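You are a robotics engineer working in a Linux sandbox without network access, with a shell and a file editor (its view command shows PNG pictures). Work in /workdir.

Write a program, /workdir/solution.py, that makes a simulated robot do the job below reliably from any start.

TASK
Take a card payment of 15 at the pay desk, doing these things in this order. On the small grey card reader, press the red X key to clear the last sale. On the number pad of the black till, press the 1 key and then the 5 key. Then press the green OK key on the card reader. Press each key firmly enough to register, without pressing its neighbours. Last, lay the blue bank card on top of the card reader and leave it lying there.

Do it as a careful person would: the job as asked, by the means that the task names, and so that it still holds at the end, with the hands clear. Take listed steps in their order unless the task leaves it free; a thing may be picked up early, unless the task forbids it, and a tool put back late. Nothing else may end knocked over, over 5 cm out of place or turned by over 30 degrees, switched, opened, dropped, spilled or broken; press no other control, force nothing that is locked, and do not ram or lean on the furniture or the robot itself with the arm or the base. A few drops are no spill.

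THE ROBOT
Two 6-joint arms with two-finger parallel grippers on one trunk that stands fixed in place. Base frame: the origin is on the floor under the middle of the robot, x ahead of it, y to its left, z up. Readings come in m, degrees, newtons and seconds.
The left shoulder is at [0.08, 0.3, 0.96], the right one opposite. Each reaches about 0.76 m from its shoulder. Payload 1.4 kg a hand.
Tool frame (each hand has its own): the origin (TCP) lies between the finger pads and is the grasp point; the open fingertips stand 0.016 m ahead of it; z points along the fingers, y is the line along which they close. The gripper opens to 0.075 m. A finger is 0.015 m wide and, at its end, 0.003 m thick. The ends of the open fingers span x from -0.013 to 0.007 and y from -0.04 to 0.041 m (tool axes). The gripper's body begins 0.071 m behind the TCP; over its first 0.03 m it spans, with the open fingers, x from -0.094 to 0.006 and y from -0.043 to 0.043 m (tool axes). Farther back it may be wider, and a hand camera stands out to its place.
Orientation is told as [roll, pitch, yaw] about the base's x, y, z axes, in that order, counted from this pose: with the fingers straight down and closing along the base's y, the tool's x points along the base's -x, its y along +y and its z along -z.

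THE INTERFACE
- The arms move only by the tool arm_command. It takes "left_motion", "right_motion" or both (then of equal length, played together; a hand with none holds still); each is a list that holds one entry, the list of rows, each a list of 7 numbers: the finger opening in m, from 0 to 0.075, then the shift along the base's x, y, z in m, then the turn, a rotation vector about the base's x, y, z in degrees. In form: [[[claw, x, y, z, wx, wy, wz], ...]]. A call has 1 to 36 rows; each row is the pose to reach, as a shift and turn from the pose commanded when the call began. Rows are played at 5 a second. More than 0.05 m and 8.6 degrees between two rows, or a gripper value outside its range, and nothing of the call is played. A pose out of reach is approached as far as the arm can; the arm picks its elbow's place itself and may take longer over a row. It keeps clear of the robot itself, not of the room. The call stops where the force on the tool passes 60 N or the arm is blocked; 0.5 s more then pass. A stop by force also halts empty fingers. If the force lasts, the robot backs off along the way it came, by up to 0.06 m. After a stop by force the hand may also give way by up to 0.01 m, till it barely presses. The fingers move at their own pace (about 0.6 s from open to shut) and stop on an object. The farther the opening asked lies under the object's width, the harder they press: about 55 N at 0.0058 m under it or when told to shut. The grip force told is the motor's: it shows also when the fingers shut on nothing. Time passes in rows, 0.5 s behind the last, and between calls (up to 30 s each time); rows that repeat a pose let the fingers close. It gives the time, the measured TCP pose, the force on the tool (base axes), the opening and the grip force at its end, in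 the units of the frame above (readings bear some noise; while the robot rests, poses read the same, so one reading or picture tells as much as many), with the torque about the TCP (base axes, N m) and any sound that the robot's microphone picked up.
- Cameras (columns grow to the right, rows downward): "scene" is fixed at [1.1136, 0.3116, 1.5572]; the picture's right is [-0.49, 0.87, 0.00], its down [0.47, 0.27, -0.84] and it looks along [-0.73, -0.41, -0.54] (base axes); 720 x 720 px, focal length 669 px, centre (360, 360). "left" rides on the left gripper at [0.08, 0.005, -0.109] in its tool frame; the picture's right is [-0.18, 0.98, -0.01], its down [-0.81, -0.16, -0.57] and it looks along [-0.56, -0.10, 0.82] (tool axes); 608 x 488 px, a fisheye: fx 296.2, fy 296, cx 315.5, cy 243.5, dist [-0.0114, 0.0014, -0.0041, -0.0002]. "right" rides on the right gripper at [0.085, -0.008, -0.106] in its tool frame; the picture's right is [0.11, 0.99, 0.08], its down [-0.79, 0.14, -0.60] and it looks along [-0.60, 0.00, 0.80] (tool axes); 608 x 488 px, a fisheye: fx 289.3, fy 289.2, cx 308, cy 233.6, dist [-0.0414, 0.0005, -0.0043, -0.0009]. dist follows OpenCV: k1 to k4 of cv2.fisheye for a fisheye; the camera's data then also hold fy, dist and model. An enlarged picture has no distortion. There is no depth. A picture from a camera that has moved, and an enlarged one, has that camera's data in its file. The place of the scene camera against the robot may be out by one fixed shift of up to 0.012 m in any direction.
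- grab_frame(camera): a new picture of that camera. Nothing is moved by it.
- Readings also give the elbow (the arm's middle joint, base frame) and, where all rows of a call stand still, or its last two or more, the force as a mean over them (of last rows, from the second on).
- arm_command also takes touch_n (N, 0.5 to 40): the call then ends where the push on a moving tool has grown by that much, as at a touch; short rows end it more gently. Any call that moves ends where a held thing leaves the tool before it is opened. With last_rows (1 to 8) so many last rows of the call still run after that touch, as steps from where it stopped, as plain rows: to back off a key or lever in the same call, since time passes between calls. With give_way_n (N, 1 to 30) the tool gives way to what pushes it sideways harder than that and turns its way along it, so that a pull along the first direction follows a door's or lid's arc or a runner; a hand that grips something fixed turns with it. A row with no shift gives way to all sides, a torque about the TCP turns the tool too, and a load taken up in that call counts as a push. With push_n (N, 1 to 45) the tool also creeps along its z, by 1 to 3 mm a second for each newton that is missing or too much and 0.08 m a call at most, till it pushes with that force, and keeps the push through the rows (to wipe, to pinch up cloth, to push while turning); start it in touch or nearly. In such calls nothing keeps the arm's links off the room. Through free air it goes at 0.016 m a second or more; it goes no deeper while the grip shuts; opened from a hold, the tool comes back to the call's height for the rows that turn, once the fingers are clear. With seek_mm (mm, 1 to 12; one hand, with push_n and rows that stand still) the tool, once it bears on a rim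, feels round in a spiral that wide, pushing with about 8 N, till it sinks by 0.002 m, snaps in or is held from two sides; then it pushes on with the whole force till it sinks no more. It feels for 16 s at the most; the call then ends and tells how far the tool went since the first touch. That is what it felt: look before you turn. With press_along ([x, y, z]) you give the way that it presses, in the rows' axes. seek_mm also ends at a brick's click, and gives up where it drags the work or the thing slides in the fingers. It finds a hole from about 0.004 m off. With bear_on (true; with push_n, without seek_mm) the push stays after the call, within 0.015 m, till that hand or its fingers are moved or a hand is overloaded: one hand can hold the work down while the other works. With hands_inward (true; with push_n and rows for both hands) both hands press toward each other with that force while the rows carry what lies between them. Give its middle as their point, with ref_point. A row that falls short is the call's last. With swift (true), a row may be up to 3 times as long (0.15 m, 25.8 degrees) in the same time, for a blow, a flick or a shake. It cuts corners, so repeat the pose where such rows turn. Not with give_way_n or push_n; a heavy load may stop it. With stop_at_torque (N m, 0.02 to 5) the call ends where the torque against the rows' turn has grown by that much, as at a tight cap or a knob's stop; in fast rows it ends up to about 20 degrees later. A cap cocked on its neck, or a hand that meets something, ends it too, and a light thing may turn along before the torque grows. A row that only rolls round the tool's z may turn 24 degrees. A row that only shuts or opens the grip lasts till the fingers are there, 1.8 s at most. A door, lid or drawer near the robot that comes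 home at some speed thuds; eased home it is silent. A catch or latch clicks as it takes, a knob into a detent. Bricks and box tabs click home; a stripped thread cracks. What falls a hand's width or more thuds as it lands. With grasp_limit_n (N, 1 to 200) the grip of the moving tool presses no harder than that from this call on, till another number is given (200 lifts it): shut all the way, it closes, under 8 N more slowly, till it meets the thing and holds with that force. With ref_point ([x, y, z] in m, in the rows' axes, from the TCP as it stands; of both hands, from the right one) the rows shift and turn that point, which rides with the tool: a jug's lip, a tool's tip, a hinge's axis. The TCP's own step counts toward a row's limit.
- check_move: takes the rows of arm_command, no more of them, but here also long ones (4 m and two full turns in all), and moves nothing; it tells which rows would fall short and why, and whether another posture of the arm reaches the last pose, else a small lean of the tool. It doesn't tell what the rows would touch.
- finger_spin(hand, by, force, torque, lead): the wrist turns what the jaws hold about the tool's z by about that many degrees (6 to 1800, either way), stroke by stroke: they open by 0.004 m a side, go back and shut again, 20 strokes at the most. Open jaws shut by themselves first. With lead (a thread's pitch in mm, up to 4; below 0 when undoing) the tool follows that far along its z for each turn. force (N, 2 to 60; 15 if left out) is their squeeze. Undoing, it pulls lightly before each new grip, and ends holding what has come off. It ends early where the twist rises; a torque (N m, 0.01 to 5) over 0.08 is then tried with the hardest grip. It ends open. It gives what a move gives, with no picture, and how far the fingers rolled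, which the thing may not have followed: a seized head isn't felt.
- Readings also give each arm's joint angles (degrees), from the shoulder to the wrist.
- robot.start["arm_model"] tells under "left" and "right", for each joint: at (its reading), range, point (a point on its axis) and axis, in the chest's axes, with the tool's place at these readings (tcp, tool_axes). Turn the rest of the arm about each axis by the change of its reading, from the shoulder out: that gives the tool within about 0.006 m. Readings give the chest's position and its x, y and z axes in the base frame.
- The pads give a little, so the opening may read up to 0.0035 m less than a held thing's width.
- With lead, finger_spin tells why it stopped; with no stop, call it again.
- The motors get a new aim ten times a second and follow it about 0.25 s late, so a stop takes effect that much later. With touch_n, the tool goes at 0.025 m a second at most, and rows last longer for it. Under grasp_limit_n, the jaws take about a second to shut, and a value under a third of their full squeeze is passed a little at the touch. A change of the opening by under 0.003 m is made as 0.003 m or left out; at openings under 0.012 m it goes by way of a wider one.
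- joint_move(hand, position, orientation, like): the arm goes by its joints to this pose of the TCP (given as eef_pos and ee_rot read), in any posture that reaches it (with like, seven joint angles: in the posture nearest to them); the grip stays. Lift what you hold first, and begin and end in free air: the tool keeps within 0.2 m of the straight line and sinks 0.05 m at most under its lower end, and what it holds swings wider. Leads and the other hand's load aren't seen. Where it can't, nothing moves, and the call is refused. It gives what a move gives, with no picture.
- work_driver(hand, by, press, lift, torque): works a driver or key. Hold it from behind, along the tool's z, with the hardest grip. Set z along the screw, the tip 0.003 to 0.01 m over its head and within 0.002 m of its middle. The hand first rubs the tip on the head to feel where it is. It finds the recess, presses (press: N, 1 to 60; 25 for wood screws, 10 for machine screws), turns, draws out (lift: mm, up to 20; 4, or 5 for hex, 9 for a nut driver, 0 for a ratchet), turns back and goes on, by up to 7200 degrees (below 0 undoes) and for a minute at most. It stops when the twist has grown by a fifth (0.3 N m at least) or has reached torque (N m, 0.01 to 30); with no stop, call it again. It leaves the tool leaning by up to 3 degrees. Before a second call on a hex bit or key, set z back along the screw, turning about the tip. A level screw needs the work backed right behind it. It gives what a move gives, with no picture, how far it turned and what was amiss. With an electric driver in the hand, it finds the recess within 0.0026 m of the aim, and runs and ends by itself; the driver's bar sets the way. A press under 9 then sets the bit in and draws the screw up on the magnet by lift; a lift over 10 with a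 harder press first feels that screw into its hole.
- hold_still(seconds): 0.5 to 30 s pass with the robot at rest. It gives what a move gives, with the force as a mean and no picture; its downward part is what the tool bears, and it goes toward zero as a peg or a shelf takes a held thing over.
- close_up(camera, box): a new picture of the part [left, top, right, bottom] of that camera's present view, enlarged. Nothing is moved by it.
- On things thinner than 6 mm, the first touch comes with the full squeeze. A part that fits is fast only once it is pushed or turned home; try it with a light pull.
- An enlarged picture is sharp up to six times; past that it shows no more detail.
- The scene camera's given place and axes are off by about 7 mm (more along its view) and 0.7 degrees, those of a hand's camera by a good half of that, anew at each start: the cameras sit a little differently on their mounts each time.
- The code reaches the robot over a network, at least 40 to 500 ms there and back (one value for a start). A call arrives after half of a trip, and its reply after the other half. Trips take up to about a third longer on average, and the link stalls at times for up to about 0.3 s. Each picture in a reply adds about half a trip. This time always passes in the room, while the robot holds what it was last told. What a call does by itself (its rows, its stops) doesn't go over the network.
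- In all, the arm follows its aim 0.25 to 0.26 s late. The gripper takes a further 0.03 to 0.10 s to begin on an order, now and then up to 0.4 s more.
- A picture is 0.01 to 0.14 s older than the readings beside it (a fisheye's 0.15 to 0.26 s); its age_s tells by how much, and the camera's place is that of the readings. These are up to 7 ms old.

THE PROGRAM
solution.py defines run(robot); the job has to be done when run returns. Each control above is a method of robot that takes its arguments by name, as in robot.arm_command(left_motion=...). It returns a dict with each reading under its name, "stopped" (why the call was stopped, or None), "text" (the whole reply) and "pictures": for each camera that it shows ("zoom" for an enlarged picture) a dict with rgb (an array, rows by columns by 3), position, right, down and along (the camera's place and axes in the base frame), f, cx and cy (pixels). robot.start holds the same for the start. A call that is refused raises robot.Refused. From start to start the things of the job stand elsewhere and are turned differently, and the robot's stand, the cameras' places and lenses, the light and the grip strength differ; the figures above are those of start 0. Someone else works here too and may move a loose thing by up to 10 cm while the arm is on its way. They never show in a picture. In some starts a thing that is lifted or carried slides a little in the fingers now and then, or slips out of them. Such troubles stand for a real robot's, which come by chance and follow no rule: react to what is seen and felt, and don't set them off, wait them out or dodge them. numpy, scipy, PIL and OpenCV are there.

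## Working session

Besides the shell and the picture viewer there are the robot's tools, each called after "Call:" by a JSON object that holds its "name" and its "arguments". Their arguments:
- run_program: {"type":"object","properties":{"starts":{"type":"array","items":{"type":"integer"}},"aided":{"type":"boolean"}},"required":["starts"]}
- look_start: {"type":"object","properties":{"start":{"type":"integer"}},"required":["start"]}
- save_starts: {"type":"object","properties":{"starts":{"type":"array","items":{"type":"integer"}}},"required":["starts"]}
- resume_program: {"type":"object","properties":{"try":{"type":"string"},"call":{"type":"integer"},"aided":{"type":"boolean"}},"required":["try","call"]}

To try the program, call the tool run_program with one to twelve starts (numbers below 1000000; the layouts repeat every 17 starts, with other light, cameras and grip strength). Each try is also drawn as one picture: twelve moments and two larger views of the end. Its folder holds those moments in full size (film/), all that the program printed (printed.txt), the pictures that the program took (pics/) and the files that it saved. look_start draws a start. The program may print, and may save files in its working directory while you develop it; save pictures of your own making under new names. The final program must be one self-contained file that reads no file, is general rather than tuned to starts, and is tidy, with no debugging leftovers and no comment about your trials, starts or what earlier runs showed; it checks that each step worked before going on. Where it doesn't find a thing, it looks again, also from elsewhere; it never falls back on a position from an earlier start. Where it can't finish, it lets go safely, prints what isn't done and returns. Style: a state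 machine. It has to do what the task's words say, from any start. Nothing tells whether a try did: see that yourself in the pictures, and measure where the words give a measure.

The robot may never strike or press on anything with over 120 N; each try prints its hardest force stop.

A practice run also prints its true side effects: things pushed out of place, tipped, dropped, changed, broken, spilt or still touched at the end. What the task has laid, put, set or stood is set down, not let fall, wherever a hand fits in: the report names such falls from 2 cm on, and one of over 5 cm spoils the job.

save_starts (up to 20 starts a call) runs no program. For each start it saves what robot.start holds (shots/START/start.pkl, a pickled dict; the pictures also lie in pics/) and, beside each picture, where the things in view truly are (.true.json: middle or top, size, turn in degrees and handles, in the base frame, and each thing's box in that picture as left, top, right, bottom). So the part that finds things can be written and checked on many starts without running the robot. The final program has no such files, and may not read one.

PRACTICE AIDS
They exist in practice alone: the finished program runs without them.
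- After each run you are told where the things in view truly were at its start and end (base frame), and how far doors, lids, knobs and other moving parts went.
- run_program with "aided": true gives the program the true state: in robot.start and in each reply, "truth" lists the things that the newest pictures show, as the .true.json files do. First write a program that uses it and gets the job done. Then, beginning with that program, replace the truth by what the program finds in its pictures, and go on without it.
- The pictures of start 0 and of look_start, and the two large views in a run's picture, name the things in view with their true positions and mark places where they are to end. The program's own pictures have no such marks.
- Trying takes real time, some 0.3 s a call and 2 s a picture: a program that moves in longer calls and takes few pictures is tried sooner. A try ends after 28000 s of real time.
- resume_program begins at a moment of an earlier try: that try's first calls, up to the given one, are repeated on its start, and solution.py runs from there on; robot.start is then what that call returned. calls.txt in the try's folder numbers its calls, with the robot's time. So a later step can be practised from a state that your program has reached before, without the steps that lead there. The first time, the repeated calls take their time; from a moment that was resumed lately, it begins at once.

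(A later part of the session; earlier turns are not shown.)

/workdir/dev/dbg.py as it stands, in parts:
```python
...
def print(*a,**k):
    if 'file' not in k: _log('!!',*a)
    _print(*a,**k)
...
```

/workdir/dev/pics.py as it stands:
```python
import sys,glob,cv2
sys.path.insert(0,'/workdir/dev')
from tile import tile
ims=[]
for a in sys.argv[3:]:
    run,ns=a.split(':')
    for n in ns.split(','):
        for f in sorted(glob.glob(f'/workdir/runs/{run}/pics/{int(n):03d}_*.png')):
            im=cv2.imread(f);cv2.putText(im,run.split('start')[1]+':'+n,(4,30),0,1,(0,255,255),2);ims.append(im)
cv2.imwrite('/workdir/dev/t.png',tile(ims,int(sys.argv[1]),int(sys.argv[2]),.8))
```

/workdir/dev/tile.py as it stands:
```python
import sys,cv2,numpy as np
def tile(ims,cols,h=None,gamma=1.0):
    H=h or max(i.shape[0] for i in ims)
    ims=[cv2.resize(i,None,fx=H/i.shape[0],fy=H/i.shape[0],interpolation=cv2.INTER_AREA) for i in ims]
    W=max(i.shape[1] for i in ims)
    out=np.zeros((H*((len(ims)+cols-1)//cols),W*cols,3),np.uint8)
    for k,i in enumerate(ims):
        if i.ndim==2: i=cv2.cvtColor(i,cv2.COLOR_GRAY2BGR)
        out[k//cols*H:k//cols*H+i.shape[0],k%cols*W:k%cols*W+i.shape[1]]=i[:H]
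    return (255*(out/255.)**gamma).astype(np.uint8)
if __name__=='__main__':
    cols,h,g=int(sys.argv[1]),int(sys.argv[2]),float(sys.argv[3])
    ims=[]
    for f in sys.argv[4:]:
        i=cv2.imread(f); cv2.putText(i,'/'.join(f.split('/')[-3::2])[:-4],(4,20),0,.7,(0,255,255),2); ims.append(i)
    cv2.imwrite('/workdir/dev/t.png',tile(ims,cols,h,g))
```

View /workdir/dev/t.png

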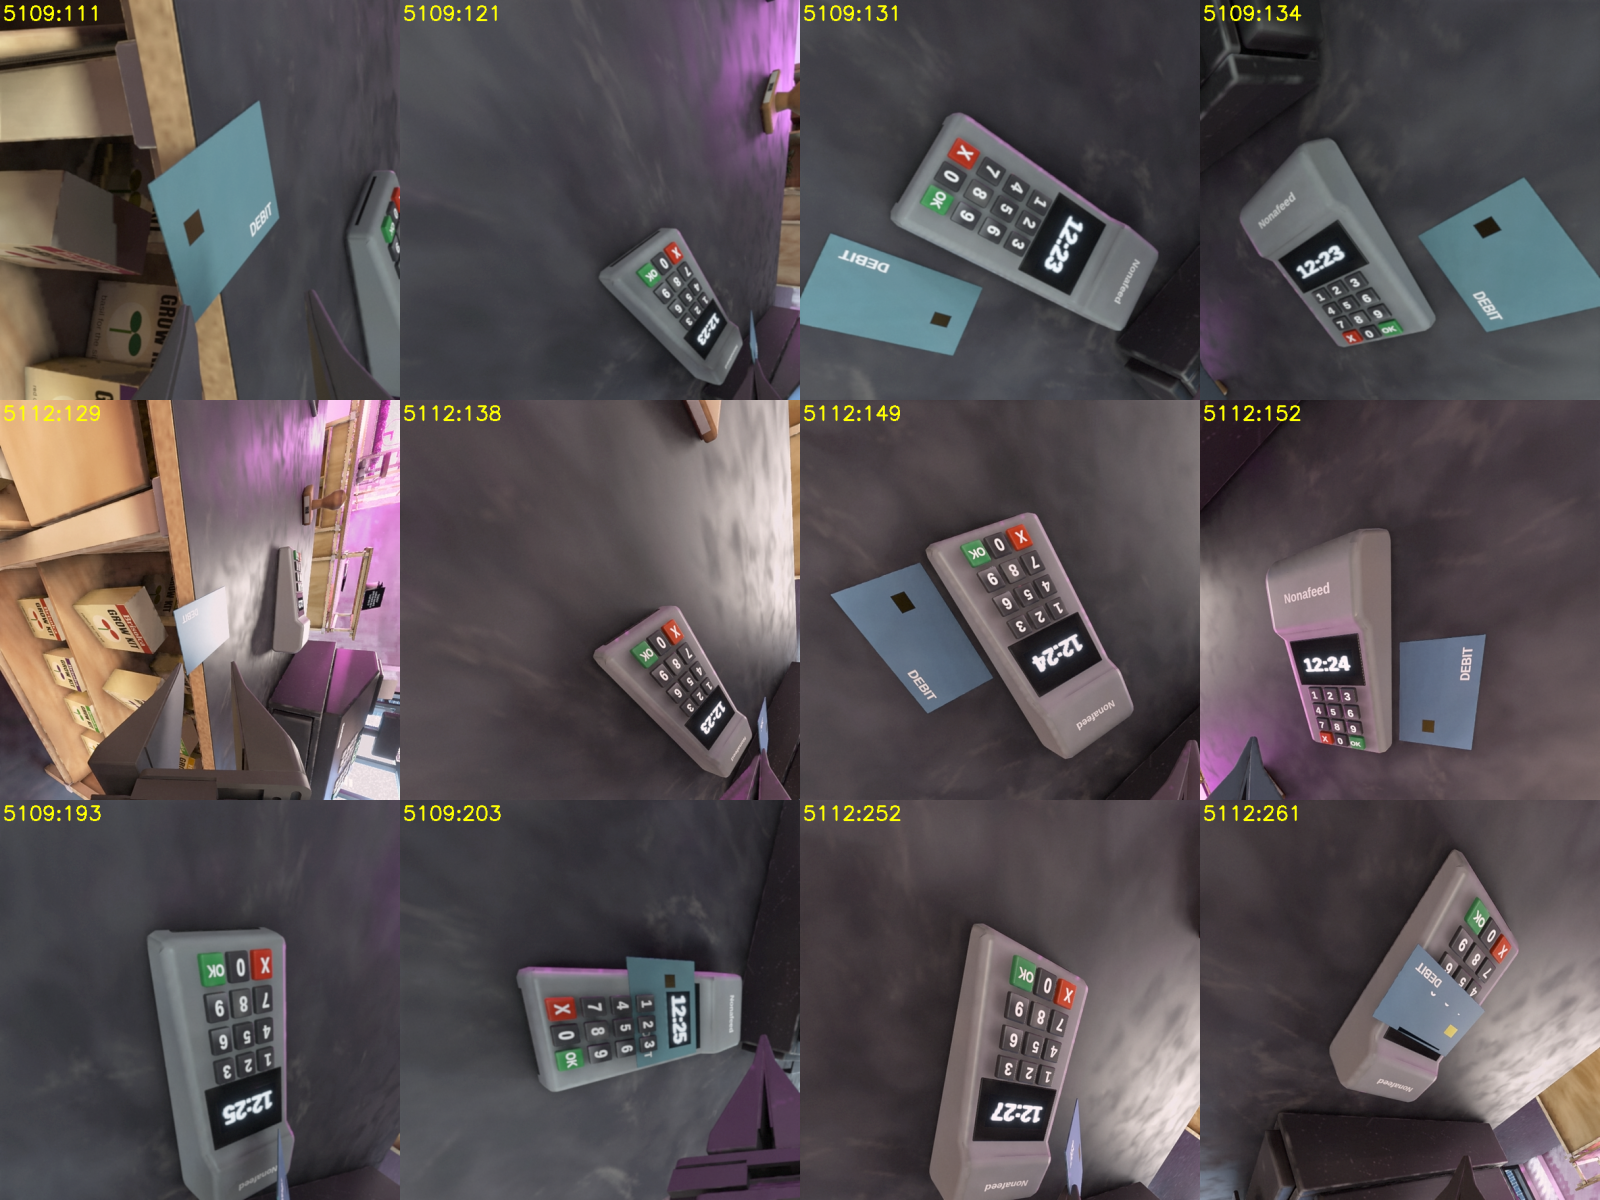

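```bash
cd /workdir && cat dev/build.sh dev/resume.sh dev/dbg.py; sed -n 100,125p runs/034_start5112/calls.txt
```

```text
#!/bin/sh
cd /workdir
if [ "$1" = final ]; then cat src/*.py | grep -v 'DEBUG\[' > solution.py
else cat src/*.py dev/dbg.py > solution.py; [ -n "$1" ] && echo "$1" >> solution.py; fi
python3 -m py_compile solution.py
#!/bin/sh
# resume.sh RUN CALL [extra]
cd /workdir; dev/build.sh "$3"
python3 -c "import base64,zlib;print('RESUME=%r'%base64.b64encode(zlib.compress(open('runs/$1/s%03d.pkl'%$2,'rb').read())))" >> solution.py


import pickle,time
np.set_printoptions(precision=1,suppress=True,linewidth=190)
DEBUG={'n':-1,'t':0}
def _log(*a):
    with open('log.txt','a') as f: print('%5.1f'%DEBUG['t'],*[round(float(x),2) if isinstance(x,(float,np.floating)) else x for x in a],file=f)
def truth(r):
    T=DEBUG.setdefault('T',{});T.update({o['name']:o for o in r.get('truth',[])});return T
def _told(h):
    DEBUG['t']=h.readings['time'];truth(h.readings)
    t=[l for l in h.readings['text'].split('\n') if l.strip() and not l.startswith(('left_','right_','chest','time','left joints','right joints'))]
    if t: _log('   told:',t)
    e=h.read_tip.p-forward(h.side,h.command).p
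def _view(v):
    DEBUG['n']+=1
    d=dict(v.__dict__);d['rgb']=v.rgb.astype(np.uint8);d['camera']=(v.camera.p,v.camera.R);d['tip']=v.tip and (v.tip.p,v.tip.R)
    j=DEBUG.get('job');d['places']={k.name:(p.p,p.R) for k,p in j.desk.places.items()};d['top']=(j.desk.top.p,j.desk.top.R)
    pickle.dump(d,open('v%03d.pkl'%DEBUG['n'],'wb'))
def _state(j):
    DEBUG['job']=j
    if j.state is State.PREPARE: truth(j.robot.start)
    if SKIP_KEYS and j.state is State.CLEAR_SALE: j.state=State.CONFIRM
    _log('==',j.state.name,'call',DEBUG['calls']);_save(j)
def _seen(j,how,thing,p):
    if how=='spot' and p is not None: DEBUG['sc']=DEBUG.get('share' if thing is CARD else 'score');return
    t=DEBUG['T'].get(thing.name)
    if how=='measure' and p is not None and t: DEBUG['err']=np.array(t['centre'])-p.p-[0,0,.0265*(thing is READER)]
    _log(' ',how,thing.name,'v%d'%DEBUG['n'],p and p.p*1e3,p and round(p.yaw),DEBUG.get('share' if thing is CARD else 'score'))
def _where(j):
    h=j.left;t=DEBUG['T'].get('bank card');r=DEBUG['T'].get('card reader')
    if not(t and r and 'err' in DEBUG): return ()
    return 'in hand',h.tip.local(t['centre']-DEBUG['err'])*1e3,'on reader',upright(r['centre'],r['yaw']).local(t['centre'])*1e3+[0,0,26.5],round(wrap(t['yaw']-r['yaw'],180)),'tilt',t['tilt'],'reader',np.array(r['centre'][:2])*1e3
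def _held(j):
    h=j.left;_log('  held',h.opening,h.reading('grip_force'),j.empty_grip,*_where(j)[:2],'dip',round(np.degrees(np.arcsin(-h.tip.R[2,2]))),'lag',(h.read_tip.p-forward(h.side,h.command).p)*1e3)
def _film(j):
    if FILM: j.left.look(j.left.tip([0,0,.025]),.06)
    _log('  film v%d'%DEBUG['n'],*_where(j))
def _pressed(h,c,n):
    T=DEBUG['T'];_log('  pressed',h.clicks,(h.tip.p-c.p)*1e3,h.joints-inverse(h.side,c))
    if PRESS_PICS: h.look(h.tip.p,0.03);_log('  press pic',DEBUG['n'])
def _end(j):
    _log('offsets',j.left.offsets,j.right.offsets,'cpu',time.process_time())
DEBUG.update(log=_log,told=_told,view=_view,state=_state,seen=_seen,held=_held,film=_film,pressed=_pressed,end=_end)
_print=print
def print(*a,**k):
    if 'file' not in k: _log('!!',*a)
    _print(*a,**k)
DEBUG['calls']=0
class _Count:
    def __init__(s,r): s._r=r
    def __getattr__(s,k):
        f=getattr(s._r,k)
        if k in('start','Refused'): return f
        def g(**a):
            DEBUG['calls']+=1;r=f(**a);truth(r);return r
        return g
_THINGS={t.name:t for t in(READER,TILL,CARD)}
def _plain(o):
    if isinstance(o,(Device,Card)): return ('@thing',o.name)
    if isinstance(o,State): return ('@state',o.name)
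    if isinstance(o,(Pose,View,Hand,Desk,Payment)): return ('@obj',type(o).__name__,_plain({k:v for k,v in o.__dict__.items() if k not in('robot','rgb')}))
    if isinstance(o,dict): return {_plain(k):_plain(v) for k,v in o.items() if k!='pictures'}
    if isinstance(o,(list,tuple)): return [_plain(v) for v in o]
    return o
def _revive(o,robot):
    if isinstance(o,tuple):
        if o[0]=='@thing': return _THINGS[o[1]]
        if o[0]=='@state': return State[o[1]]
        x=object.__new__(globals()[o[1]]);x.__dict__=_revive(o[2],robot)
        if o[1] in('Hand','Payment'): x.robot=robot
        return x
    if isinstance(o,dict): return {_revive(k,robot):_revive(v,robot) for k,v in o.items()}
    if isinstance(o,list): return [_revive(v,robot) for v in o]
    return o
def _save(j): pickle.dump(_plain([j,{k:DEBUG[k] for k in('err','T','calls') if k in DEBUG}]),open('s%03d.pkl'%DEBUG['calls'],'wb'))
def run(robot):
    robot=_Count(robot)
    if RESUME:
        import base64,zlib
        j,d=_revive(pickle.loads(zlib.decompress(base64.b64decode(RESUME))),robot);DEBUG.update(d);DEBUG['job']=j
    else: j=Payment(robot)
    MAIN(j)
MAIN=lambda j:j.run()
RESUME=None
SKIP_KEYS=False
PRESS_PICS=False
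FILM=False
100 198.8 s close_up
101 205.1 s arm_command
102 205.5 s close_up
103 206.2 s close_up
104 208.2 s arm_command
105 211.9 s arm_command
106 215.6 s arm_command
107 217.7 s arm_command
108 219.4 s arm_command
109 221.8 s arm_command
110 228.6 s arm_command
111 228.9 s close_up
112 229.7 s close_up
113 234.3 s arm_command
114 236.2 s arm_command
115 237.8 s arm_command
116 241.4 s arm_command
117 244.9 s arm_command
118 247.4 s arm_command
119 250.5 s arm_command
120 250.9 s close_up
121 257.9 s arm_command
122 258.4 s close_up
123 259.4 s grab_frame
124 263.9 s arm_command
125 264.3 s grab_frame
```

```bash
cd /workdir && cat > dev/probe.py <<'E'
import numpy as np
def run(robot):
    s=robot.start
    print({k:s[k] for k in s if k.startswith('left_') and k[5:] in('eef_pos','ee_rot','grip_width','grip_force')})
    p=robot.grab_frame(camera='scene')
    c=p['pictures']['scene']
    T={o['name']:o for o in p.get('truth',[])}
    q=robot.grab_frame(camera='left');T.update({o['name']:o for o in q.get('truth',[])})
    z=robot.close_up(camera='left',box=[215,60,465,310]);T.update({o['name']:o for o in z.get('truth',[])})
    if 'card reader' in T:
        d=np.array(T['card reader']['centre'])-c['position']
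        u=c['cx']+c['f']*(d@c['right'])/(d@c['along']);v=c['cy']+c['f']*(d@c['down'])/(d@c['along'])
        robot.close_up(camera='scene',box=[int(u-130),int(v-100),int(u+70),int(v+100)])
    for n in('bank card','card reader'):
        if n in T: print(n,{k:T[n].get(k) for k in('centre','yaw','tilt')})
E
cp dev/probe.py solution.py
```

```text
(no output)
```

Call:
{"name": "resume_program", "arguments": {"try": "034_start5109", "call": 95, "aided": true}}

```text
start 5109: the simulator could not run this start; take another
```

Call:
{"name": "resume_program", "arguments": {"try": "034_start5109", "call": 99, "aided": true}}

```text
start 5109: the program ran to its end; ended at 189 s after 4 calls; force stops 0; side effects: bank card is still touched; picture: runs/036_start5109/film.png
truly, at the start (base frame, m): card reader cancel key middle [0.581, 0.11, 0.922], slid to -0.0 (shut 0.0, open 0.002); till one key middle [0.647, -0.261, 1.059], slid to -0.0 (shut 0.0, open 0.002); till five key middle [0.667, -0.287, 1.066], slid to -0.0 (shut 0.0, open 0.002); card reader enter key middle [0.549, 0.102, 0.922], slid to -0.0 (shut 0.0, open 0.002); bank card middle [0.497, 0.232, 0.898], turned -16.0 degrees; card reader middle [0.582, 0.034, 0.924], turned -167.0 degrees; salad token middle [0.479, 0.426, 0.9], turned -75.0 degrees; salad token middle [0.563, 0.447, 0.9], turned -146.0 degrees; salad token middle [0.565, 0.507, 0.9], turned -1.0 degrees; card reader five key middle [0.573, 0.074, 0.928], slid to -0.0 (shut 0.0, open 0.002); salad token middle [0.523, 0.573, 0.9], turned 166.0 degrees; till cash key middle [0.607, -0.401, 1.051], slid to -0.0 (shut 0.0, open 0.002); index card middle [0.666, 0.444, 0.899], turned -129.0 degrees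; salad token middle [0.563, 0.625, 0.9], turned 88.0 degrees; till void key middle [0.675, -0.409, 1.073], slid to -0.0 (shut 0.0, open 0.002)
truly, at the end (base frame, m): card reader cancel key middle [0.587, 0.106, 0.922], slid to -0.0 (shut 0.0, open 0.002); till one key middle [0.647, -0.261, 1.059], slid to -0.0 (shut 0.0, open 0.002); till five key middle [0.667, -0.287, 1.066], slid to -0.0 (shut 0.0, open 0.002); card reader enter key middle [0.554, 0.099, 0.922], slid to -0.0 (shut 0.0, open 0.002); bank card middle [0.586, 0.038, 0.95], turned 3.0 degrees; card reader middle [0.585, 0.031, 0.924], turned -168.0 degrees; card reader five key middle [0.577, 0.071, 0.928], slid to -0.0 (shut 0.0, open 0.002); till cash drawer middle [0.669, -0.289, 0.934], slid to 0.0 (shut 0.0, open 0.3); grow kit middle [0.554, 0.093, 0.612], turned -41.0 degrees; till cash key middle [0.607, -0.401, 1.051], slid to -0.0 (shut 0.0, open 0.002); grow kit middle [0.526, -0.125, 0.612], turned -117.0 degrees; salad token middle [0.479, 0.426, 0.9], turned -75.0 degrees; rubber stamp middle [0.895, 0.226, 0.937], turned -141.0 degrees; salad token middle [0.563, 0.447, 0.9], turned -146.0 degrees; till void key middle [0.675, -0.409, 1.073], slid to -0.0 (shut 0.0, open 0.002); index card middle [0.666, 0.444, 0.899], turned -129.0 degrees
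truly, parts that move: card reader cancel key slides from 0 (shut) to 2 (open) mm: -0 at the start, -0 to 2 on the way, -0 at the end; till one key slides from 0 (shut) to 2 (open) mm: -0 at the start, -0 to 2 on the way, -0 at the end; till five key slides from 0 (shut) to 2 (open) mm: -0 at the start, -0 to 2 on the way, -0 at the end; card reader enter key slides from 0 (shut) to 2 (open) mm: -0 at the start, -0 to 1.6 on the way, -0 at the end; card reader five key slides from 0 (shut) to 2 (open) mm: -0 at the start, -0 to -0 on the way, -0 at the end; till cash key slides from 0 (shut) to 2 (open) mm: -0 at the start, -0 to -0 on the way, -0 at the end; till void key slides from 0 (shut) to 2 (open) mm: -0 at the start, -0 to -0 on the way, -0 at the end; till cash drawer slides from 0 (shut) to 300 (open) mm: 0 at the start, 0 to 0 on the way, 0 at the end
{'left_eef_pos': [0.5394, 0.0333, 0.961], 'left_ee_rot': [76.5, -12.2, -82.7], 'left_grip_width': 0.0, 'left_grip_force': 53.3}
bank card {'centre': [0.586, 0.038, 0.95], 'yaw': 3.0, 'tilt': 16}
card reader {'centre': [0.585, 0.031, 0.924], 'yaw': -168.0, 'tilt': 0}
```

Call:
{"name": "resume_program", "arguments": {"try": "034_start5109", "call": 101, "aided": true}}

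```text
start 5109: the program ran to its end; ended at 195 s after 4 calls; force stops 0; side effects: bank card is still touched; picture: runs/037_start5109/film.png
truly, at the start (base frame, m): card reader cancel key middle [0.581, 0.11, 0.922], slid to -0.0 (shut 0.0, open 0.002); till one key middle [0.647, -0.261, 1.059], slid to -0.0 (shut 0.0, open 0.002); till five key middle [0.667, -0.287, 1.066], slid to -0.0 (shut 0.0, open 0.002); card reader enter key middle [0.549, 0.102, 0.922], slid to -0.0 (shut 0.0, open 0.002); bank card middle [0.497, 0.232, 0.898], turned -16.0 degrees; card reader middle [0.582, 0.034, 0.924], turned -167.0 degrees; salad token middle [0.479, 0.426, 0.9], turned -75.0 degrees; salad token middle [0.563, 0.447, 0.9], turned -146.0 degrees; salad token middle [0.565, 0.507, 0.9], turned -1.0 degrees; card reader five key middle [0.573, 0.074, 0.928], slid to -0.0 (shut 0.0, open 0.002); salad token middle [0.523, 0.573, 0.9], turned 166.0 degrees; till cash key middle [0.607, -0.401, 1.051], slid to -0.0 (shut 0.0, open 0.002); index card middle [0.666, 0.444, 0.899], turned -129.0 degrees; salad token middle [0.563, 0.625, 0.9], turned 88.0 degrees; till void key middle [0.675, -0.409, 1.073], slid to -0.0 (shut 0.0, open 0.002)
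truly, at the end (base frame, m): card reader cancel key middle [0.587, 0.106, 0.922], slid to -0.0 (shut 0.0, open 0.002); till one key middle [0.647, -0.261, 1.059], slid to -0.0 (shut 0.0, open 0.002); till five key middle [0.667, -0.287, 1.066], slid to -0.0 (shut 0.0, open 0.002); card reader enter key middle [0.555, 0.099, 0.922], slid to -0.0 (shut 0.0, open 0.002); bank card middle [0.523, 0.065, 0.939], turned 102.0 degrees; card reader middle [0.586, 0.031, 0.924], turned -168.0 degrees; card reader five key middle [0.577, 0.071, 0.928], slid to -0.0 (shut 0.0, open 0.002); till cash drawer middle [0.669, -0.289, 0.934], slid to 0.0 (shut 0.0, open 0.3); grow kit middle [0.554, 0.093, 0.612], turned -41.0 degrees; till cash key middle [0.607, -0.401, 1.051], slid to -0.0 (shut 0.0, open 0.002); grow kit middle [0.526, -0.125, 0.612], turned -117.0 degrees; rubber stamp middle [0.895, 0.226, 0.937], turned -141.0 degrees; salad token middle [0.479, 0.426, 0.9], turned -75.0 degrees; salad token middle [0.563, 0.447, 0.9], turned -146.0 degrees; till void key middle [0.675, -0.409, 1.073], slid to -0.0 (shut 0.0, open 0.002); index card middle [0.666, 0.444, 0.899], turned -129.0 degrees
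truly, parts that move: card reader cancel key slides from 0 (shut) to 2 (open) mm: -0 at the start, -0 to -0 on the way, -0 at the end; till one key slides from 0 (shut) to 2 (open) mm: -0 at the start, -0 to -0 on the way, -0 at the end; till five key slides from 0 (shut) to 2 (open) mm: -0 at the start, -0 to -0 on the way, -0 at the end; card reader enter key slides from 0 (shut) to 2 (open) mm: -0 at the start, -0 to -0 on the way, -0 at the end; card reader five key slides from 0 (shut) to 2 (open) mm: -0 at the start, -0 to -0 on the way, -0 at the end; till cash key slides from 0 (shut) to 2 (open) mm: -0 at the start, -0 to -0 on the way, -0 at the end; till void key slides from 0 (shut) to 2 (open) mm: -0 at the start, -0 to -0 on the way, -0 at the end; till cash drawer slides from 0 (shut) to 300 (open) mm: 0 at the start, 0 to 0 on the way, 0 at the end
{'left_eef_pos': [0.5464, 0.0327, 0.9602], 'left_ee_rot': [64.6, -11.8, -82.6], 'left_grip_width': 0.0329, 'left_grip_force': 0.0}
bank card {'centre': [0.523, 0.065, 0.939], 'yaw': 102.0, 'tilt': 27}
card reader {'centre': [0.586, 0.031, 0.924], 'yaw': -168.0, 'tilt': 0}
```

Call:
{"name": "resume_program", "arguments": {"try": "034_start5109", "call": 100, "aided": true}}

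```text
start 5109: the program ran to its end; ended at 190 s after 4 calls; force stops 0; side effects: bank card is still touched; picture: runs/038_start5109/film.png
truly, at the start (base frame, m): card reader cancel key middle [0.581, 0.11, 0.922], slid to -0.0 (shut 0.0, open 0.002); till one key middle [0.647, -0.261, 1.059], slid to -0.0 (shut 0.0, open 0.002); till five key middle [0.667, -0.287, 1.066], slid to -0.0 (shut 0.0, open 0.002); card reader enter key middle [0.549, 0.102, 0.922], slid to -0.0 (shut 0.0, open 0.002); bank card middle [0.497, 0.232, 0.898], turned -16.0 degrees; card reader middle [0.582, 0.034, 0.924], turned -167.0 degrees; salad token middle [0.479, 0.426, 0.9], turned -75.0 degrees; salad token middle [0.563, 0.447, 0.9], turned -146.0 degrees; salad token middle [0.565, 0.507, 0.9], turned -1.0 degrees; card reader five key middle [0.573, 0.074, 0.928], slid to -0.0 (shut 0.0, open 0.002); salad token middle [0.523, 0.573, 0.9], turned 166.0 degrees; till cash key middle [0.607, -0.401, 1.051], slid to -0.0 (shut 0.0, open 0.002); index card middle [0.666, 0.444, 0.899], turned -129.0 degrees; salad token middle [0.563, 0.625, 0.9], turned 88.0 degrees; till void key middle [0.675, -0.409, 1.073], slid to -0.0 (shut 0.0, open 0.002)
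truly, at the end (base frame, m): card reader cancel key middle [0.587, 0.106, 0.922], slid to -0.0 (shut 0.0, open 0.002); till one key middle [0.647, -0.261, 1.059], slid to -0.0 (shut 0.0, open 0.002); till five key middle [0.667, -0.287, 1.066], slid to -0.0 (shut 0.0, open 0.002); card reader enter key middle [0.555, 0.099, 0.922], slid to -0.0 (shut 0.0, open 0.002); bank card middle [0.52, 0.063, 0.943], turned 100.0 degrees; card reader middle [0.586, 0.031, 0.924], turned -168.0 degrees; card reader five key middle [0.577, 0.071, 0.928], slid to -0.0 (shut 0.0, open 0.002); till cash drawer middle [0.669, -0.289, 0.934], slid to 0.0 (shut 0.0, open 0.3); grow kit middle [0.554, 0.093, 0.612], turned -41.0 degrees; till cash key middle [0.607, -0.401, 1.051], slid to -0.0 (shut 0.0, open 0.002); grow kit middle [0.526, -0.125, 0.612], turned -117.0 degrees; salad token middle [0.479, 0.426, 0.9], turned -75.0 degrees; rubber stamp middle [0.895, 0.226, 0.937], turned -141.0 degrees; salad token middle [0.563, 0.447, 0.9], turned -146.0 degrees; till void key middle [0.675, -0.409, 1.073], slid to -0.0 (shut 0.0, open 0.002); index card middle [0.666, 0.444, 0.899], turned -129.0 degrees
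truly, parts that move: card reader cancel key slides from 0 (shut) to 2 (open) mm: -0 at the start, -0 to -0 on the way, -0 at the end; till one key slides from 0 (shut) to 2 (open) mm: -0 at the start, -0 to -0 on the way, -0 at the end; till five key slides from 0 (shut) to 2 (open) mm: -0 at the start, -0 to -0 on the way, -0 at the end; card reader enter key slides from 0 (shut) to 2 (open) mm: -0 at the start, -0 to -0 on the way, -0 at the end; card reader five key slides from 0 (shut) to 2 (open) mm: -0 at the start, -0 to -0 on the way, -0 at the end; till cash key slides from 0 (shut) to 2 (open) mm: -0 at the start, -0 to -0 on the way, -0 at the end; till void key slides from 0 (shut) to 2 (open) mm: -0 at the start, -0 to -0 on the way, -0 at the end; till cash drawer slides from 0 (shut) to 300 (open) mm: 0 at the start, 0 to 0 on the way, 0 at the end
{'left_eef_pos': [0.5394, 0.0333, 0.9611], 'left_ee_rot': [76.5, -12.2, -82.7], 'left_grip_width': 0.0121, 'left_grip_force': 0.1}
bank card {'centre': [0.52, 0.063, 0.943], 'yaw': 100.0, 'tilt': 30}
card reader {'centre': [0.586, 0.031, 0.924], 'yaw': -168.0, 'tilt': 0}
```

```bash
cd /workdir && ls runs/036_start5109/pics runs/038_start5109/pics runs/037_start5109/pics | grep -v json
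```

```text
runs/036_start5109/pics:
127_scene.png
128_left.png
129_zoom.png
130_zoom.png

runs/037_start5109/pics:
130_scene.png
131_left.png
132_zoom.png
133_zoom.png

runs/038_start5109/pics:
129_scene.png
130_left.png
131_zoom.png
132_zoom.png
```

```bash
cd /workdir && cp dev/final_candidate1.py solution.py; python3 dev/pics.py 3 480 036_start5109:128,129,130 038_start5109:130,131,132 037_start5109:131,132,133
```

```text
(no output)
```

View /workdir/dev/t.png

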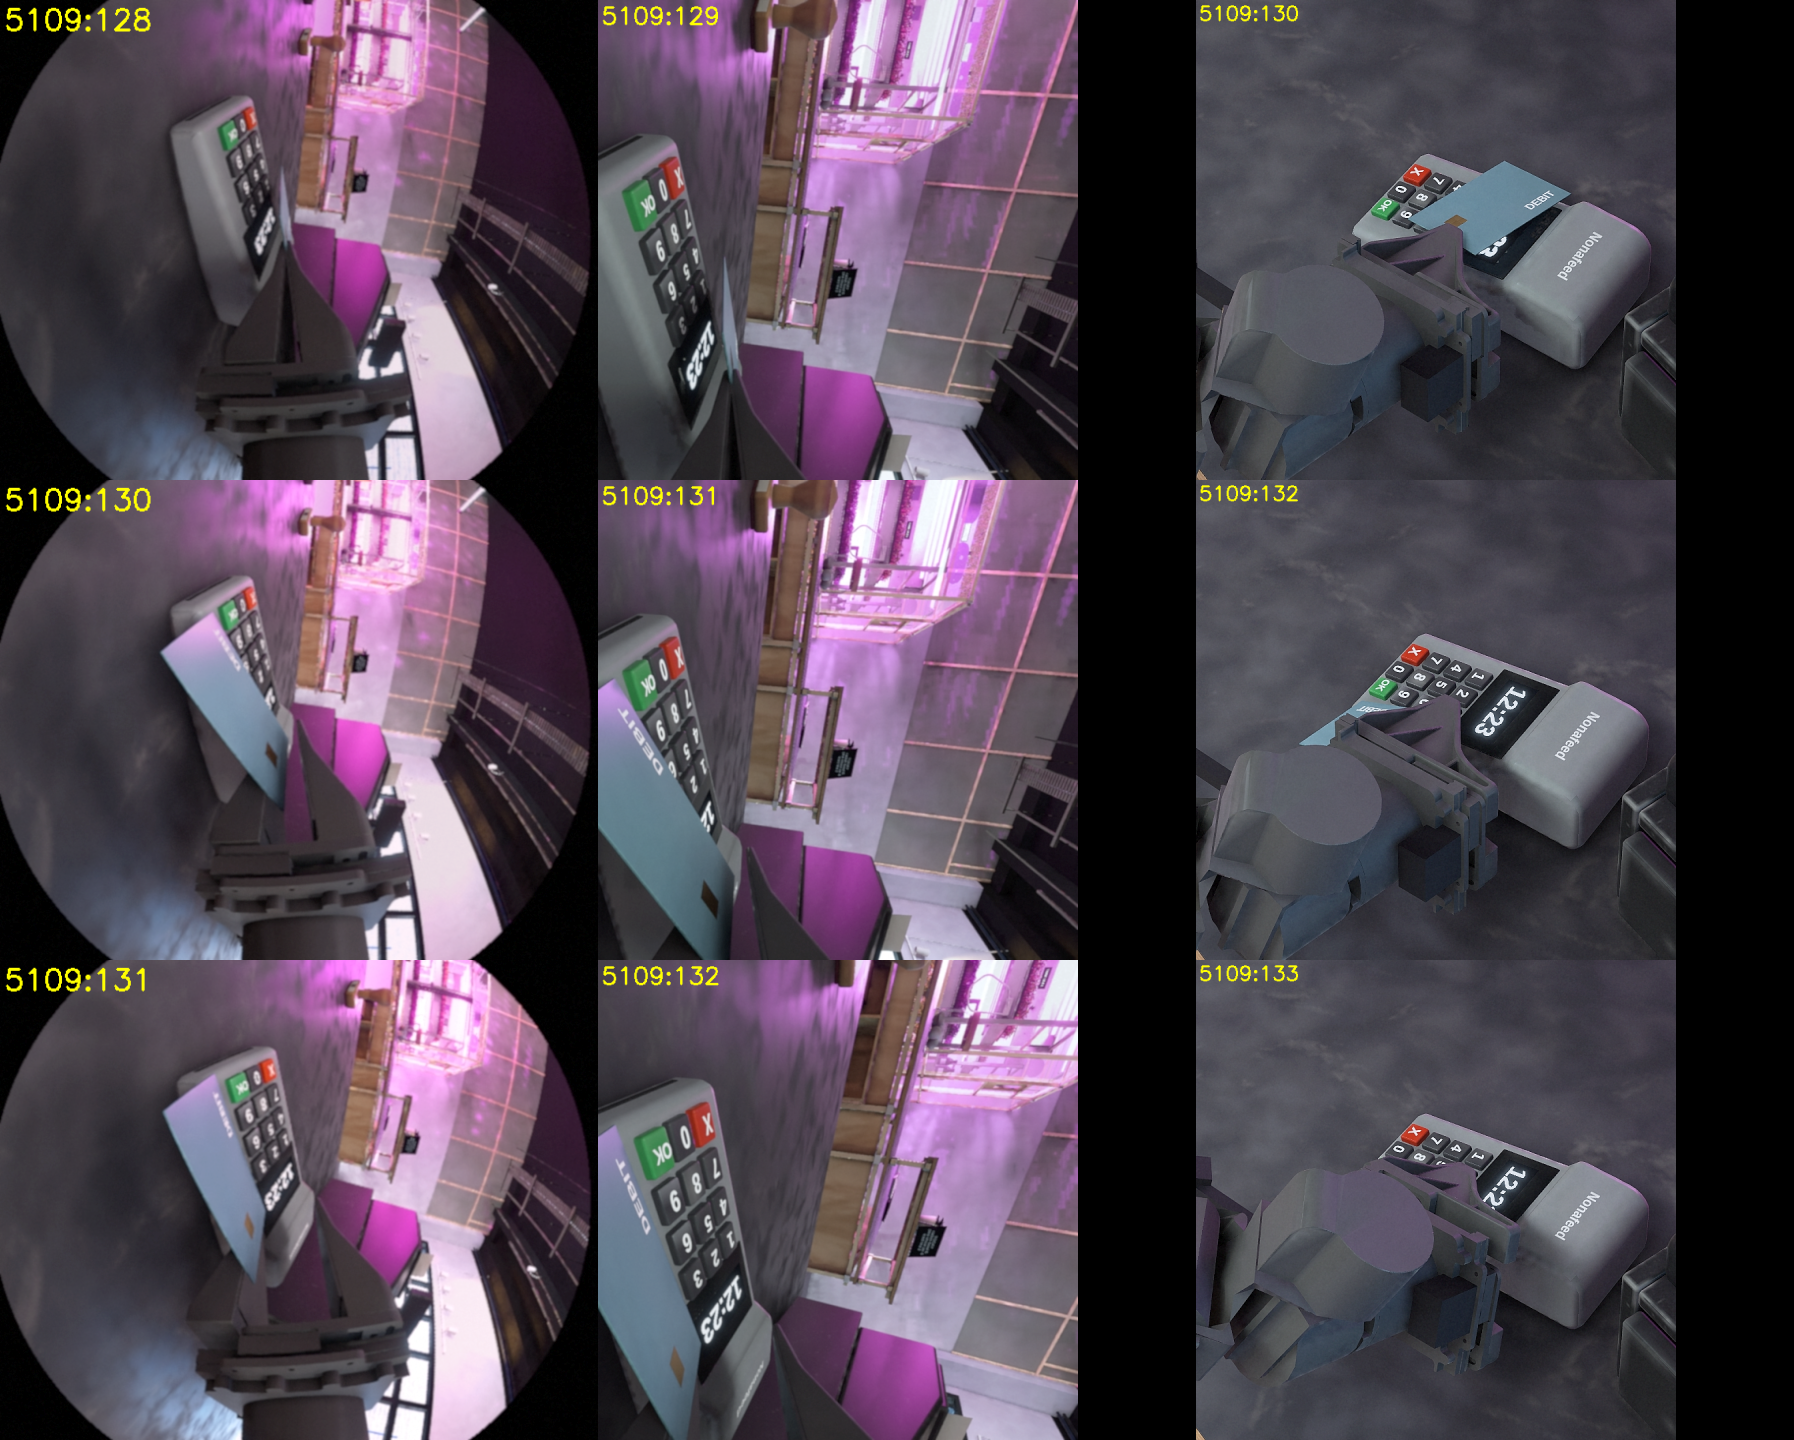

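```bash
cd /workdir && cat > dev/probe2.py <<'E'
import numpy as np
def show(robot,label,r):
    q=robot.grab_frame(camera='left');T={o['name']:o for o in q.get('truth',[])}
    if 'bank card' not in T: T.update({o['name']:o for o in robot.grab_frame(camera='scene').get('truth',[])})
    print(label,[r['left_'+k] for k in('eef_pos','grip_width','grip_force','contact_force')],[[T[n].get(k) for k in('centre','yaw','tilt')] for n in('bank card','card reader') if n in T],[l for l in r['text'].split('\n') if l.strip() and not l.startswith(('left','right','chest','time'))])
def rows(robot,claws,d=(0,0,0),**k):
    n=len(claws)
    return robot.arm_command(left_motion=[[[c,*(np.array(d)*(i+1)/n).tolist(),0,0,0] for i,c in enumerate(claws)]],**k)
def run(robot):
    show(robot,'start',robot.start)
    for label,a,k in STEPS: show(robot,label,rows(robot,*a,**k))
E
cp dev/probe2.py solution.py; echo "STEPS=[('open',([.012]*3,),{})]" >> solution.py
```

```text
(no output)
```

Call:
{"name": "resume_program", "arguments": {"try": "034_start5109", "call": 99, "aided": true}}

```text
start 5109: the program ran to its end; ended at 189 s after 3 calls; force stops 0; side effects: bank card is still touched; picture: runs/039_start5109/film.png
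truly, at the start (base frame, m): card reader cancel key middle [0.581, 0.11, 0.922], slid to -0.0 (shut 0.0, open 0.002); till one key middle [0.647, -0.261, 1.059], slid to -0.0 (shut 0.0, open 0.002); till five key middle [0.667, -0.287, 1.066], slid to -0.0 (shut 0.0, open 0.002); card reader enter key middle [0.549, 0.102, 0.922], slid to -0.0 (shut 0.0, open 0.002); bank card middle [0.497, 0.232, 0.898], turned -16.0 degrees; card reader middle [0.582, 0.034, 0.924], turned -167.0 degrees; salad token middle [0.479, 0.426, 0.9], turned -75.0 degrees; salad token middle [0.563, 0.447, 0.9], turned -146.0 degrees; salad token middle [0.565, 0.507, 0.9], turned -1.0 degrees; card reader five key middle [0.573, 0.074, 0.928], slid to -0.0 (shut 0.0, open 0.002); salad token middle [0.523, 0.573, 0.9], turned 166.0 degrees; till cash key middle [0.607, -0.401, 1.051], slid to -0.0 (shut 0.0, open 0.002); index card middle [0.666, 0.444, 0.899], turned -129.0 degrees; salad token middle [0.563, 0.625, 0.9], turned 88.0 degrees; till void key middle [0.675, -0.409, 1.073], slid to -0.0 (shut 0.0, open 0.002)
truly, at the end (base frame, m): card reader cancel key middle [0.587, 0.106, 0.922], slid to -0.0 (shut 0.0, open 0.002); till one key middle [0.647, -0.261, 1.059], slid to -0.0 (shut 0.0, open 0.002); till five key middle [0.667, -0.287, 1.066], slid to -0.0 (shut 0.0, open 0.002); card reader enter key middle [0.554, 0.099, 0.922], slid to -0.0 (shut 0.0, open 0.002); bank card middle [0.525, 0.037, 0.957], turned 76.0 degrees; card reader middle [0.586, 0.031, 0.924], turned -168.0 degrees; card reader five key middle [0.577, 0.071, 0.928], slid to -0.0 (shut 0.0, open 0.002); till cash drawer middle [0.669, -0.289, 0.934], slid to 0.0 (shut 0.0, open 0.3);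 grow kit middle [0.554, 0.093, 0.612], turned -41.0 degrees; till cash key middle [0.607, -0.401, 1.051], slid to -0.0 (shut 0.0, open 0.002); grow kit middle [0.526, -0.125, 0.612], turned -117.0 degrees; salad token middle [0.479, 0.426, 0.9], turned -75.0 degrees; rubber stamp middle [0.895, 0.226, 0.937], turned -141.0 degrees; salad token middle [0.563, 0.447, 0.9], turned -146.0 degrees; till void key middle [0.675, -0.409, 1.073], slid to -0.0 (shut 0.0, open 0.002); index card middle [0.666, 0.444, 0.899], turned -129.0 degrees
truly, parts that move: card reader cancel key slides from 0 (shut) to 2 (open) mm: -0 at the start, -0 to -0 on the way, -0 at the end; till one key slides from 0 (shut) to 2 (open) mm: -0 at the start, -0 to -0 on the way, -0 at the end; till five key slides from 0 (shut) to 2 (open) mm: -0 at the start, -0 to -0 on the way, -0 at the end; card reader enter key slides from 0 (shut) to 2 (open) mm: -0 at the start, -0 to -0 on the way, -0 at the end; card reader five key slides from 0 (shut) to 2 (open) mm: -0 at the start, -0 to -0 on the way, -0 at the end; till cash key slides from 0 (shut) to 2 (open) mm: -0 at the start, -0 to -0 on the way, -0 at the end; till void key slides from 0 (shut) to 2 (open) mm: -0 at the start, -0 to -0 on the way, -0 at the end; till cash drawer slides from 0 (shut) to 300 (open) mm: 0 at the start, 0 to 0 on the way, 0 at the end
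start [[0.5394, 0.0333, 0.961], 0.0, 53.3, [-1.4, 0.4, 2.1]] [[[0.586, 0.038, 0.95], 3.0, 16], [[0.585, 0.031, 0.924], -168.0, 0]] []
open [[0.5394, 0.0333, 0.9611], 0.0121, 0.1, [-0.8, 2.3, 1.0]] [[[0.525, 0.037, 0.957], 76.0, 14], [[0.586, 0.031, 0.924], -168.0, 0]] []
```

Call:
{"name": "resume_program", "arguments": {"try": "034_start5112", "call": 114, "aided": true}}

```text
start 5112: the program ran to its end; ended at 239 s after 3 calls; force stops 0; side effects: bank card is still touched; picture: runs/040_start5112/film.png
truly, at the start (base frame, m): card reader cancel key middle [0.664, 0.195, 0.917], slid to -0.0 (shut 0.0, open 0.002); till one key middle [0.672, -0.206, 1.053], slid to -0.0 (shut 0.0, open 0.002); till five key middle [0.694, -0.23, 1.061], slid to -0.0 (shut 0.0, open 0.002); card reader enter key middle [0.631, 0.199, 0.917], slid to -0.0 (shut 0.0, open 0.002); bank card middle [0.479, 0.206, 0.893], turned -139.0 degrees; card reader middle [0.638, 0.124, 0.919], turned 172.0 degrees; salad token middle [0.444, 0.395, 0.895], turned 23.0 degrees; salad token middle [0.506, 0.421, 0.895], turned 170.0 degrees; salad token middle [0.441, 0.533, 0.895], turned 104.0 degrees; salad token middle [0.431, 0.601, 0.895], turned 155.0 degrees; card reader five key middle [0.643, 0.165, 0.923], slid to -0.0 (shut 0.0, open 0.002); grow kit middle [0.56, -0.373, 0.608], turned -127.0 degrees; till cash key middle [0.648, -0.35, 1.046], slid to -0.0 (shut 0.0, open 0.002); grow kit middle [0.564, -0.216, 0.608], turned -78.0 degrees; grow kit middle [0.508, 0.117, 0.608], turned -69.0 degrees; till cash drawer middle [0.697, -0.231, 0.929], slid to 0.0 (shut 0.0, open 0.3)
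truly, at the end (base frame, m): card reader cancel key middle [0.664, 0.195, 0.917], slid to -0.0 (shut 0.0, open 0.002); till one key middle [0.672, -0.206, 1.053], slid to -0.0 (shut 0.0, open 0.002); till five key middle [0.694, -0.23, 1.061], slid to -0.0 (shut 0.0, open 0.002); card reader enter key middle [0.632, 0.199, 0.917], slid to -0.0 (shut 0.0, open 0.002); bank card middle [0.589, 0.135, 0.951], turned -118.0 degrees; card reader middle [0.638, 0.124, 0.919], turned 172.0 degrees; card reader five key middle [0.643, 0.165, 0.923], slid to -0.0 (shut 0.0, open 0.002); rubber stamp middle [0.804, 0.283, 0.931], turned -57.0 degrees; salad token middle [0.444, 0.395, 0.895], turned 23.0 degrees; grow kit middle [0.661, 0.128, 0.608], turned -129.0 degrees; grow kit middle [0.508, 0.117, 0.608], turned -69.0 degrees; ink pad middle [0.761, 0.481, 0.9], turned -97.0 degrees; till cash drawer middle [0.697, -0.231, 0.929], slid to 0.0 (shut 0.0, open 0.3); till cash key middle [0.648, -0.35, 1.046], slid to -0.0 (shut 0.0, open 0.002); grow kit middle [0.511, -0.067, 0.608], turned -60.0 degrees; salad token middle [0.441, 0.533, 0.895], turned 104.0 degrees
truly, parts that move: card reader cancel key slides from 0 (shut) to 2 (open) mm: -0 at the start, -0 to 2 on the way, -0 at the end; till one key slides from 0 (shut) to 2 (open) mm: -0 at the start, -0 to 2 on the way, -0 at the end; till five key slides from 0 (shut) to 2 (open) mm: -0 at the start, -0 to 2 on the way, -0 at the end; card reader enter key slides from 0 (shut) to 2 (open) mm: -0 at the start, -0 to 2 on the way, -0 at the end; card reader five key slides from 0 (shut) to 2 (open) mm: -0 at the start, -0 to -0 on the way, -0 at the end; till cash key slides from 0 (shut) to 2 (open) mm: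 -0 at the start, -0 to -0 on the way, -0 at the end; till cash drawer slides from 0 (shut) to 300 (open) mm: 0 at the start, 0 to 0 on the way, 0 at the end; till void key slides from 0 (shut) to 2 (open) mm: -0 at the start, -0 to -0 on the way, -0 at the end
start [[0.591, 0.138, 0.9579], 0.0, 51.3, [0.1, -0.3, 1.2]] [[[0.639, 0.132, 0.944], 163.0, 16], [[0.638, 0.124, 0.919], 172.0, 0]] []
open [[0.5913, 0.138, 0.9578], 0.0119, 0.0, [0.1, -0.4, 0.6]] [[[0.589, 0.135, 0.951], -118.0, 13], [[0.638, 0.124, 0.919], 172.0, 0]] []
```

```bash
cd /workdir && cp dev/probe2.py solution.py; echo "STEPS=[('down',([0]*3,(0,0,-.003)),{}),('down',([0]*3,(0,0,-.003)),{}),('down',([0]*3,(0,0,-.003)),{}),('down',([0]*3,(0,0,-.003)),{}),('open',([.012]*3,),{})]" >> solution.py
```

```text
(no output)
```

Call:
{"name": "resume_program", "arguments": {"try": "034_start5109", "call": 99, "aided": true}}

```text
start 5109: the program ran to its end; ended at 197 s after 11 calls; force stops 0; side effects: bank card is still touched; picture: runs/041_start5109/film.png
truly, at the start (base frame, m): card reader cancel key middle [0.581, 0.11, 0.922], slid to -0.0 (shut 0.0, open 0.002); till one key middle [0.647, -0.261, 1.059], slid to -0.0 (shut 0.0, open 0.002); till five key middle [0.667, -0.287, 1.066], slid to -0.0 (shut 0.0, open 0.002); card reader enter key middle [0.549, 0.102, 0.922], slid to -0.0 (shut 0.0, open 0.002); bank card middle [0.497, 0.232, 0.898], turned -16.0 degrees; card reader middle [0.582, 0.034, 0.924], turned -167.0 degrees; salad token middle [0.479, 0.426, 0.9], turned -75.0 degrees; salad token middle [0.563, 0.447, 0.9], turned -146.0 degrees; salad token middle [0.565, 0.507, 0.9], turned -1.0 degrees; card reader five key middle [0.573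, 0.074, 0.928], slid to -0.0 (shut 0.0, open 0.002); salad token middle [0.523, 0.573, 0.9], turned 166.0 degrees; till cash key middle [0.607, -0.401, 1.051], slid to -0.0 (shut 0.0, open 0.002); index card middle [0.666, 0.444, 0.899], turned -129.0 degrees; salad token middle [0.563, 0.625, 0.9], turned 88.0 degrees; till void key middle [0.675, -0.409, 1.073], slid to -0.0 (shut 0.0, open 0.002)
truly, at the end (base frame, m): card reader cancel key middle [0.587, 0.106, 0.922], slid to -0.0 (shut 0.0, open 0.002); till one key middle [0.647, -0.261, 1.059], slid to -0.0 (shut 0.0, open 0.002); till five key middle [0.667, -0.287, 1.066], slid to -0.0 (shut 0.0, open 0.002); card reader enter key middle [0.554, 0.099, 0.922], slid to -0.0 (shut 0.0, open 0.002); bank card middle [0.587, 0.038, 0.94], turned 4.0 degrees; card reader middle [0.585, 0.03, 0.924], turned -168.0 degrees; card reader five key middle [0.577, 0.071, 0.928], slid to -0.0 (shut 0.0, open 0.002); grow kit middle [0.554, 0.093, 0.612], turned -41.0 degrees; till cash drawer middle [0.669, -0.289, 0.934], slid to 0.0 (shut 0.0, open 0.3); till cash key middle [0.607, -0.401, 1.051], slid to -0.0 (shut 0.0, open 0.002); grow kit middle [0.526, -0.125, 0.612], turned -117.0 degrees; salad token middle [0.479, 0.426, 0.9], turned -75.0 degrees; rubber stamp middle [0.895, 0.226, 0.937], turned -141.0 degrees; salad token middle [0.563, 0.447, 0.9], turned -146.0 degrees; till void key middle [0.675, -0.409, 1.073], slid to -0.0 (shut 0.0, open 0.002); index card middle [0.666, 0.444, 0.899], turned -129.0 degrees
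truly, parts that move: card reader cancel key slides from 0 (shut) to 2 (open) mm: -0 at the start, -0 to -0 on the way, -0 at the end; till one key slides from 0 (shut) to 2 (open) mm: -0 at the start, -0 to -0 on the way, -0 at the end; till five key slides from 0 (shut) to 2 (open) mm: -0 at the start, -0 to -0 on the way, -0 at the end; card reader enter key slides from 0 (shut) to 2 (open) mm: -0 at the start, -0 to -0 on the way, -0 at the end; card reader five key slides from 0 (shut) to 2 (open) mm: -0 at the start, -0 to -0 on the way, -0 at the end; till cash key slides from 0 (shut) to 2 (open) mm: -0 at the start, -0 to -0 on the way, -0 at the end; till void key slides from 0 (shut) to 2 (open) mm: -0 at the start, -0 to -0 on the way, -0 at the end; till cash drawer slides from 0 (shut) to 300 (open) mm: 0 at the start, 0 to 0 on the way, 0 at the end
start [[0.5394, 0.0333, 0.961], 0.0, 53.3, [-1.4, 0.4, 2.1]] [[[0.586, 0.038, 0.95], 3.0, 16], [[0.585, 0.031, 0.924], -168.0, 0]] []
down [[0.5394, 0.033, 0.9575], 0.0, 53.8, [0.5, 0.4, -0.1]] [[[0.586, 0.038, 0.947], 3.0, 16], [[0.585, 0.031, 0.924], -168.0, 0]] []
down [[0.5399, 0.0328, 0.9549], 0.0, 52.9, [-0.7, 1.5, 1.7]] [[[0.586, 0.038, 0.944], 3.0, 16], [[0.585, 0.031, 0.924], -168.0, 0]] []
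down [[0.5404, 0.033, 0.9538], 0.0, 53.4, [-0.6, 0.8, 2.2]] [[[0.587, 0.038, 0.943], 4.0, 16], [[0.585, 0.03, 0.924], -168.0, 0]] []
down [[0.5408, 0.0326, 0.9527], 0.0, 52.8, [-1.9, 1.7, 1.2]] [[[0.587, 0.038, 0.943], 4.0, 16], [[0.585, 0.03, 0.924], -168.0, 0]] []
open [[0.5408, 0.033, 0.9526], 0.0121, 0.1, [0.0, 0.1, 2.0]] [[[0.587, 0.038, 0.94], 4.0, 15], [[0.585, 0.03, 0.924], -168.0, 0]] []
```

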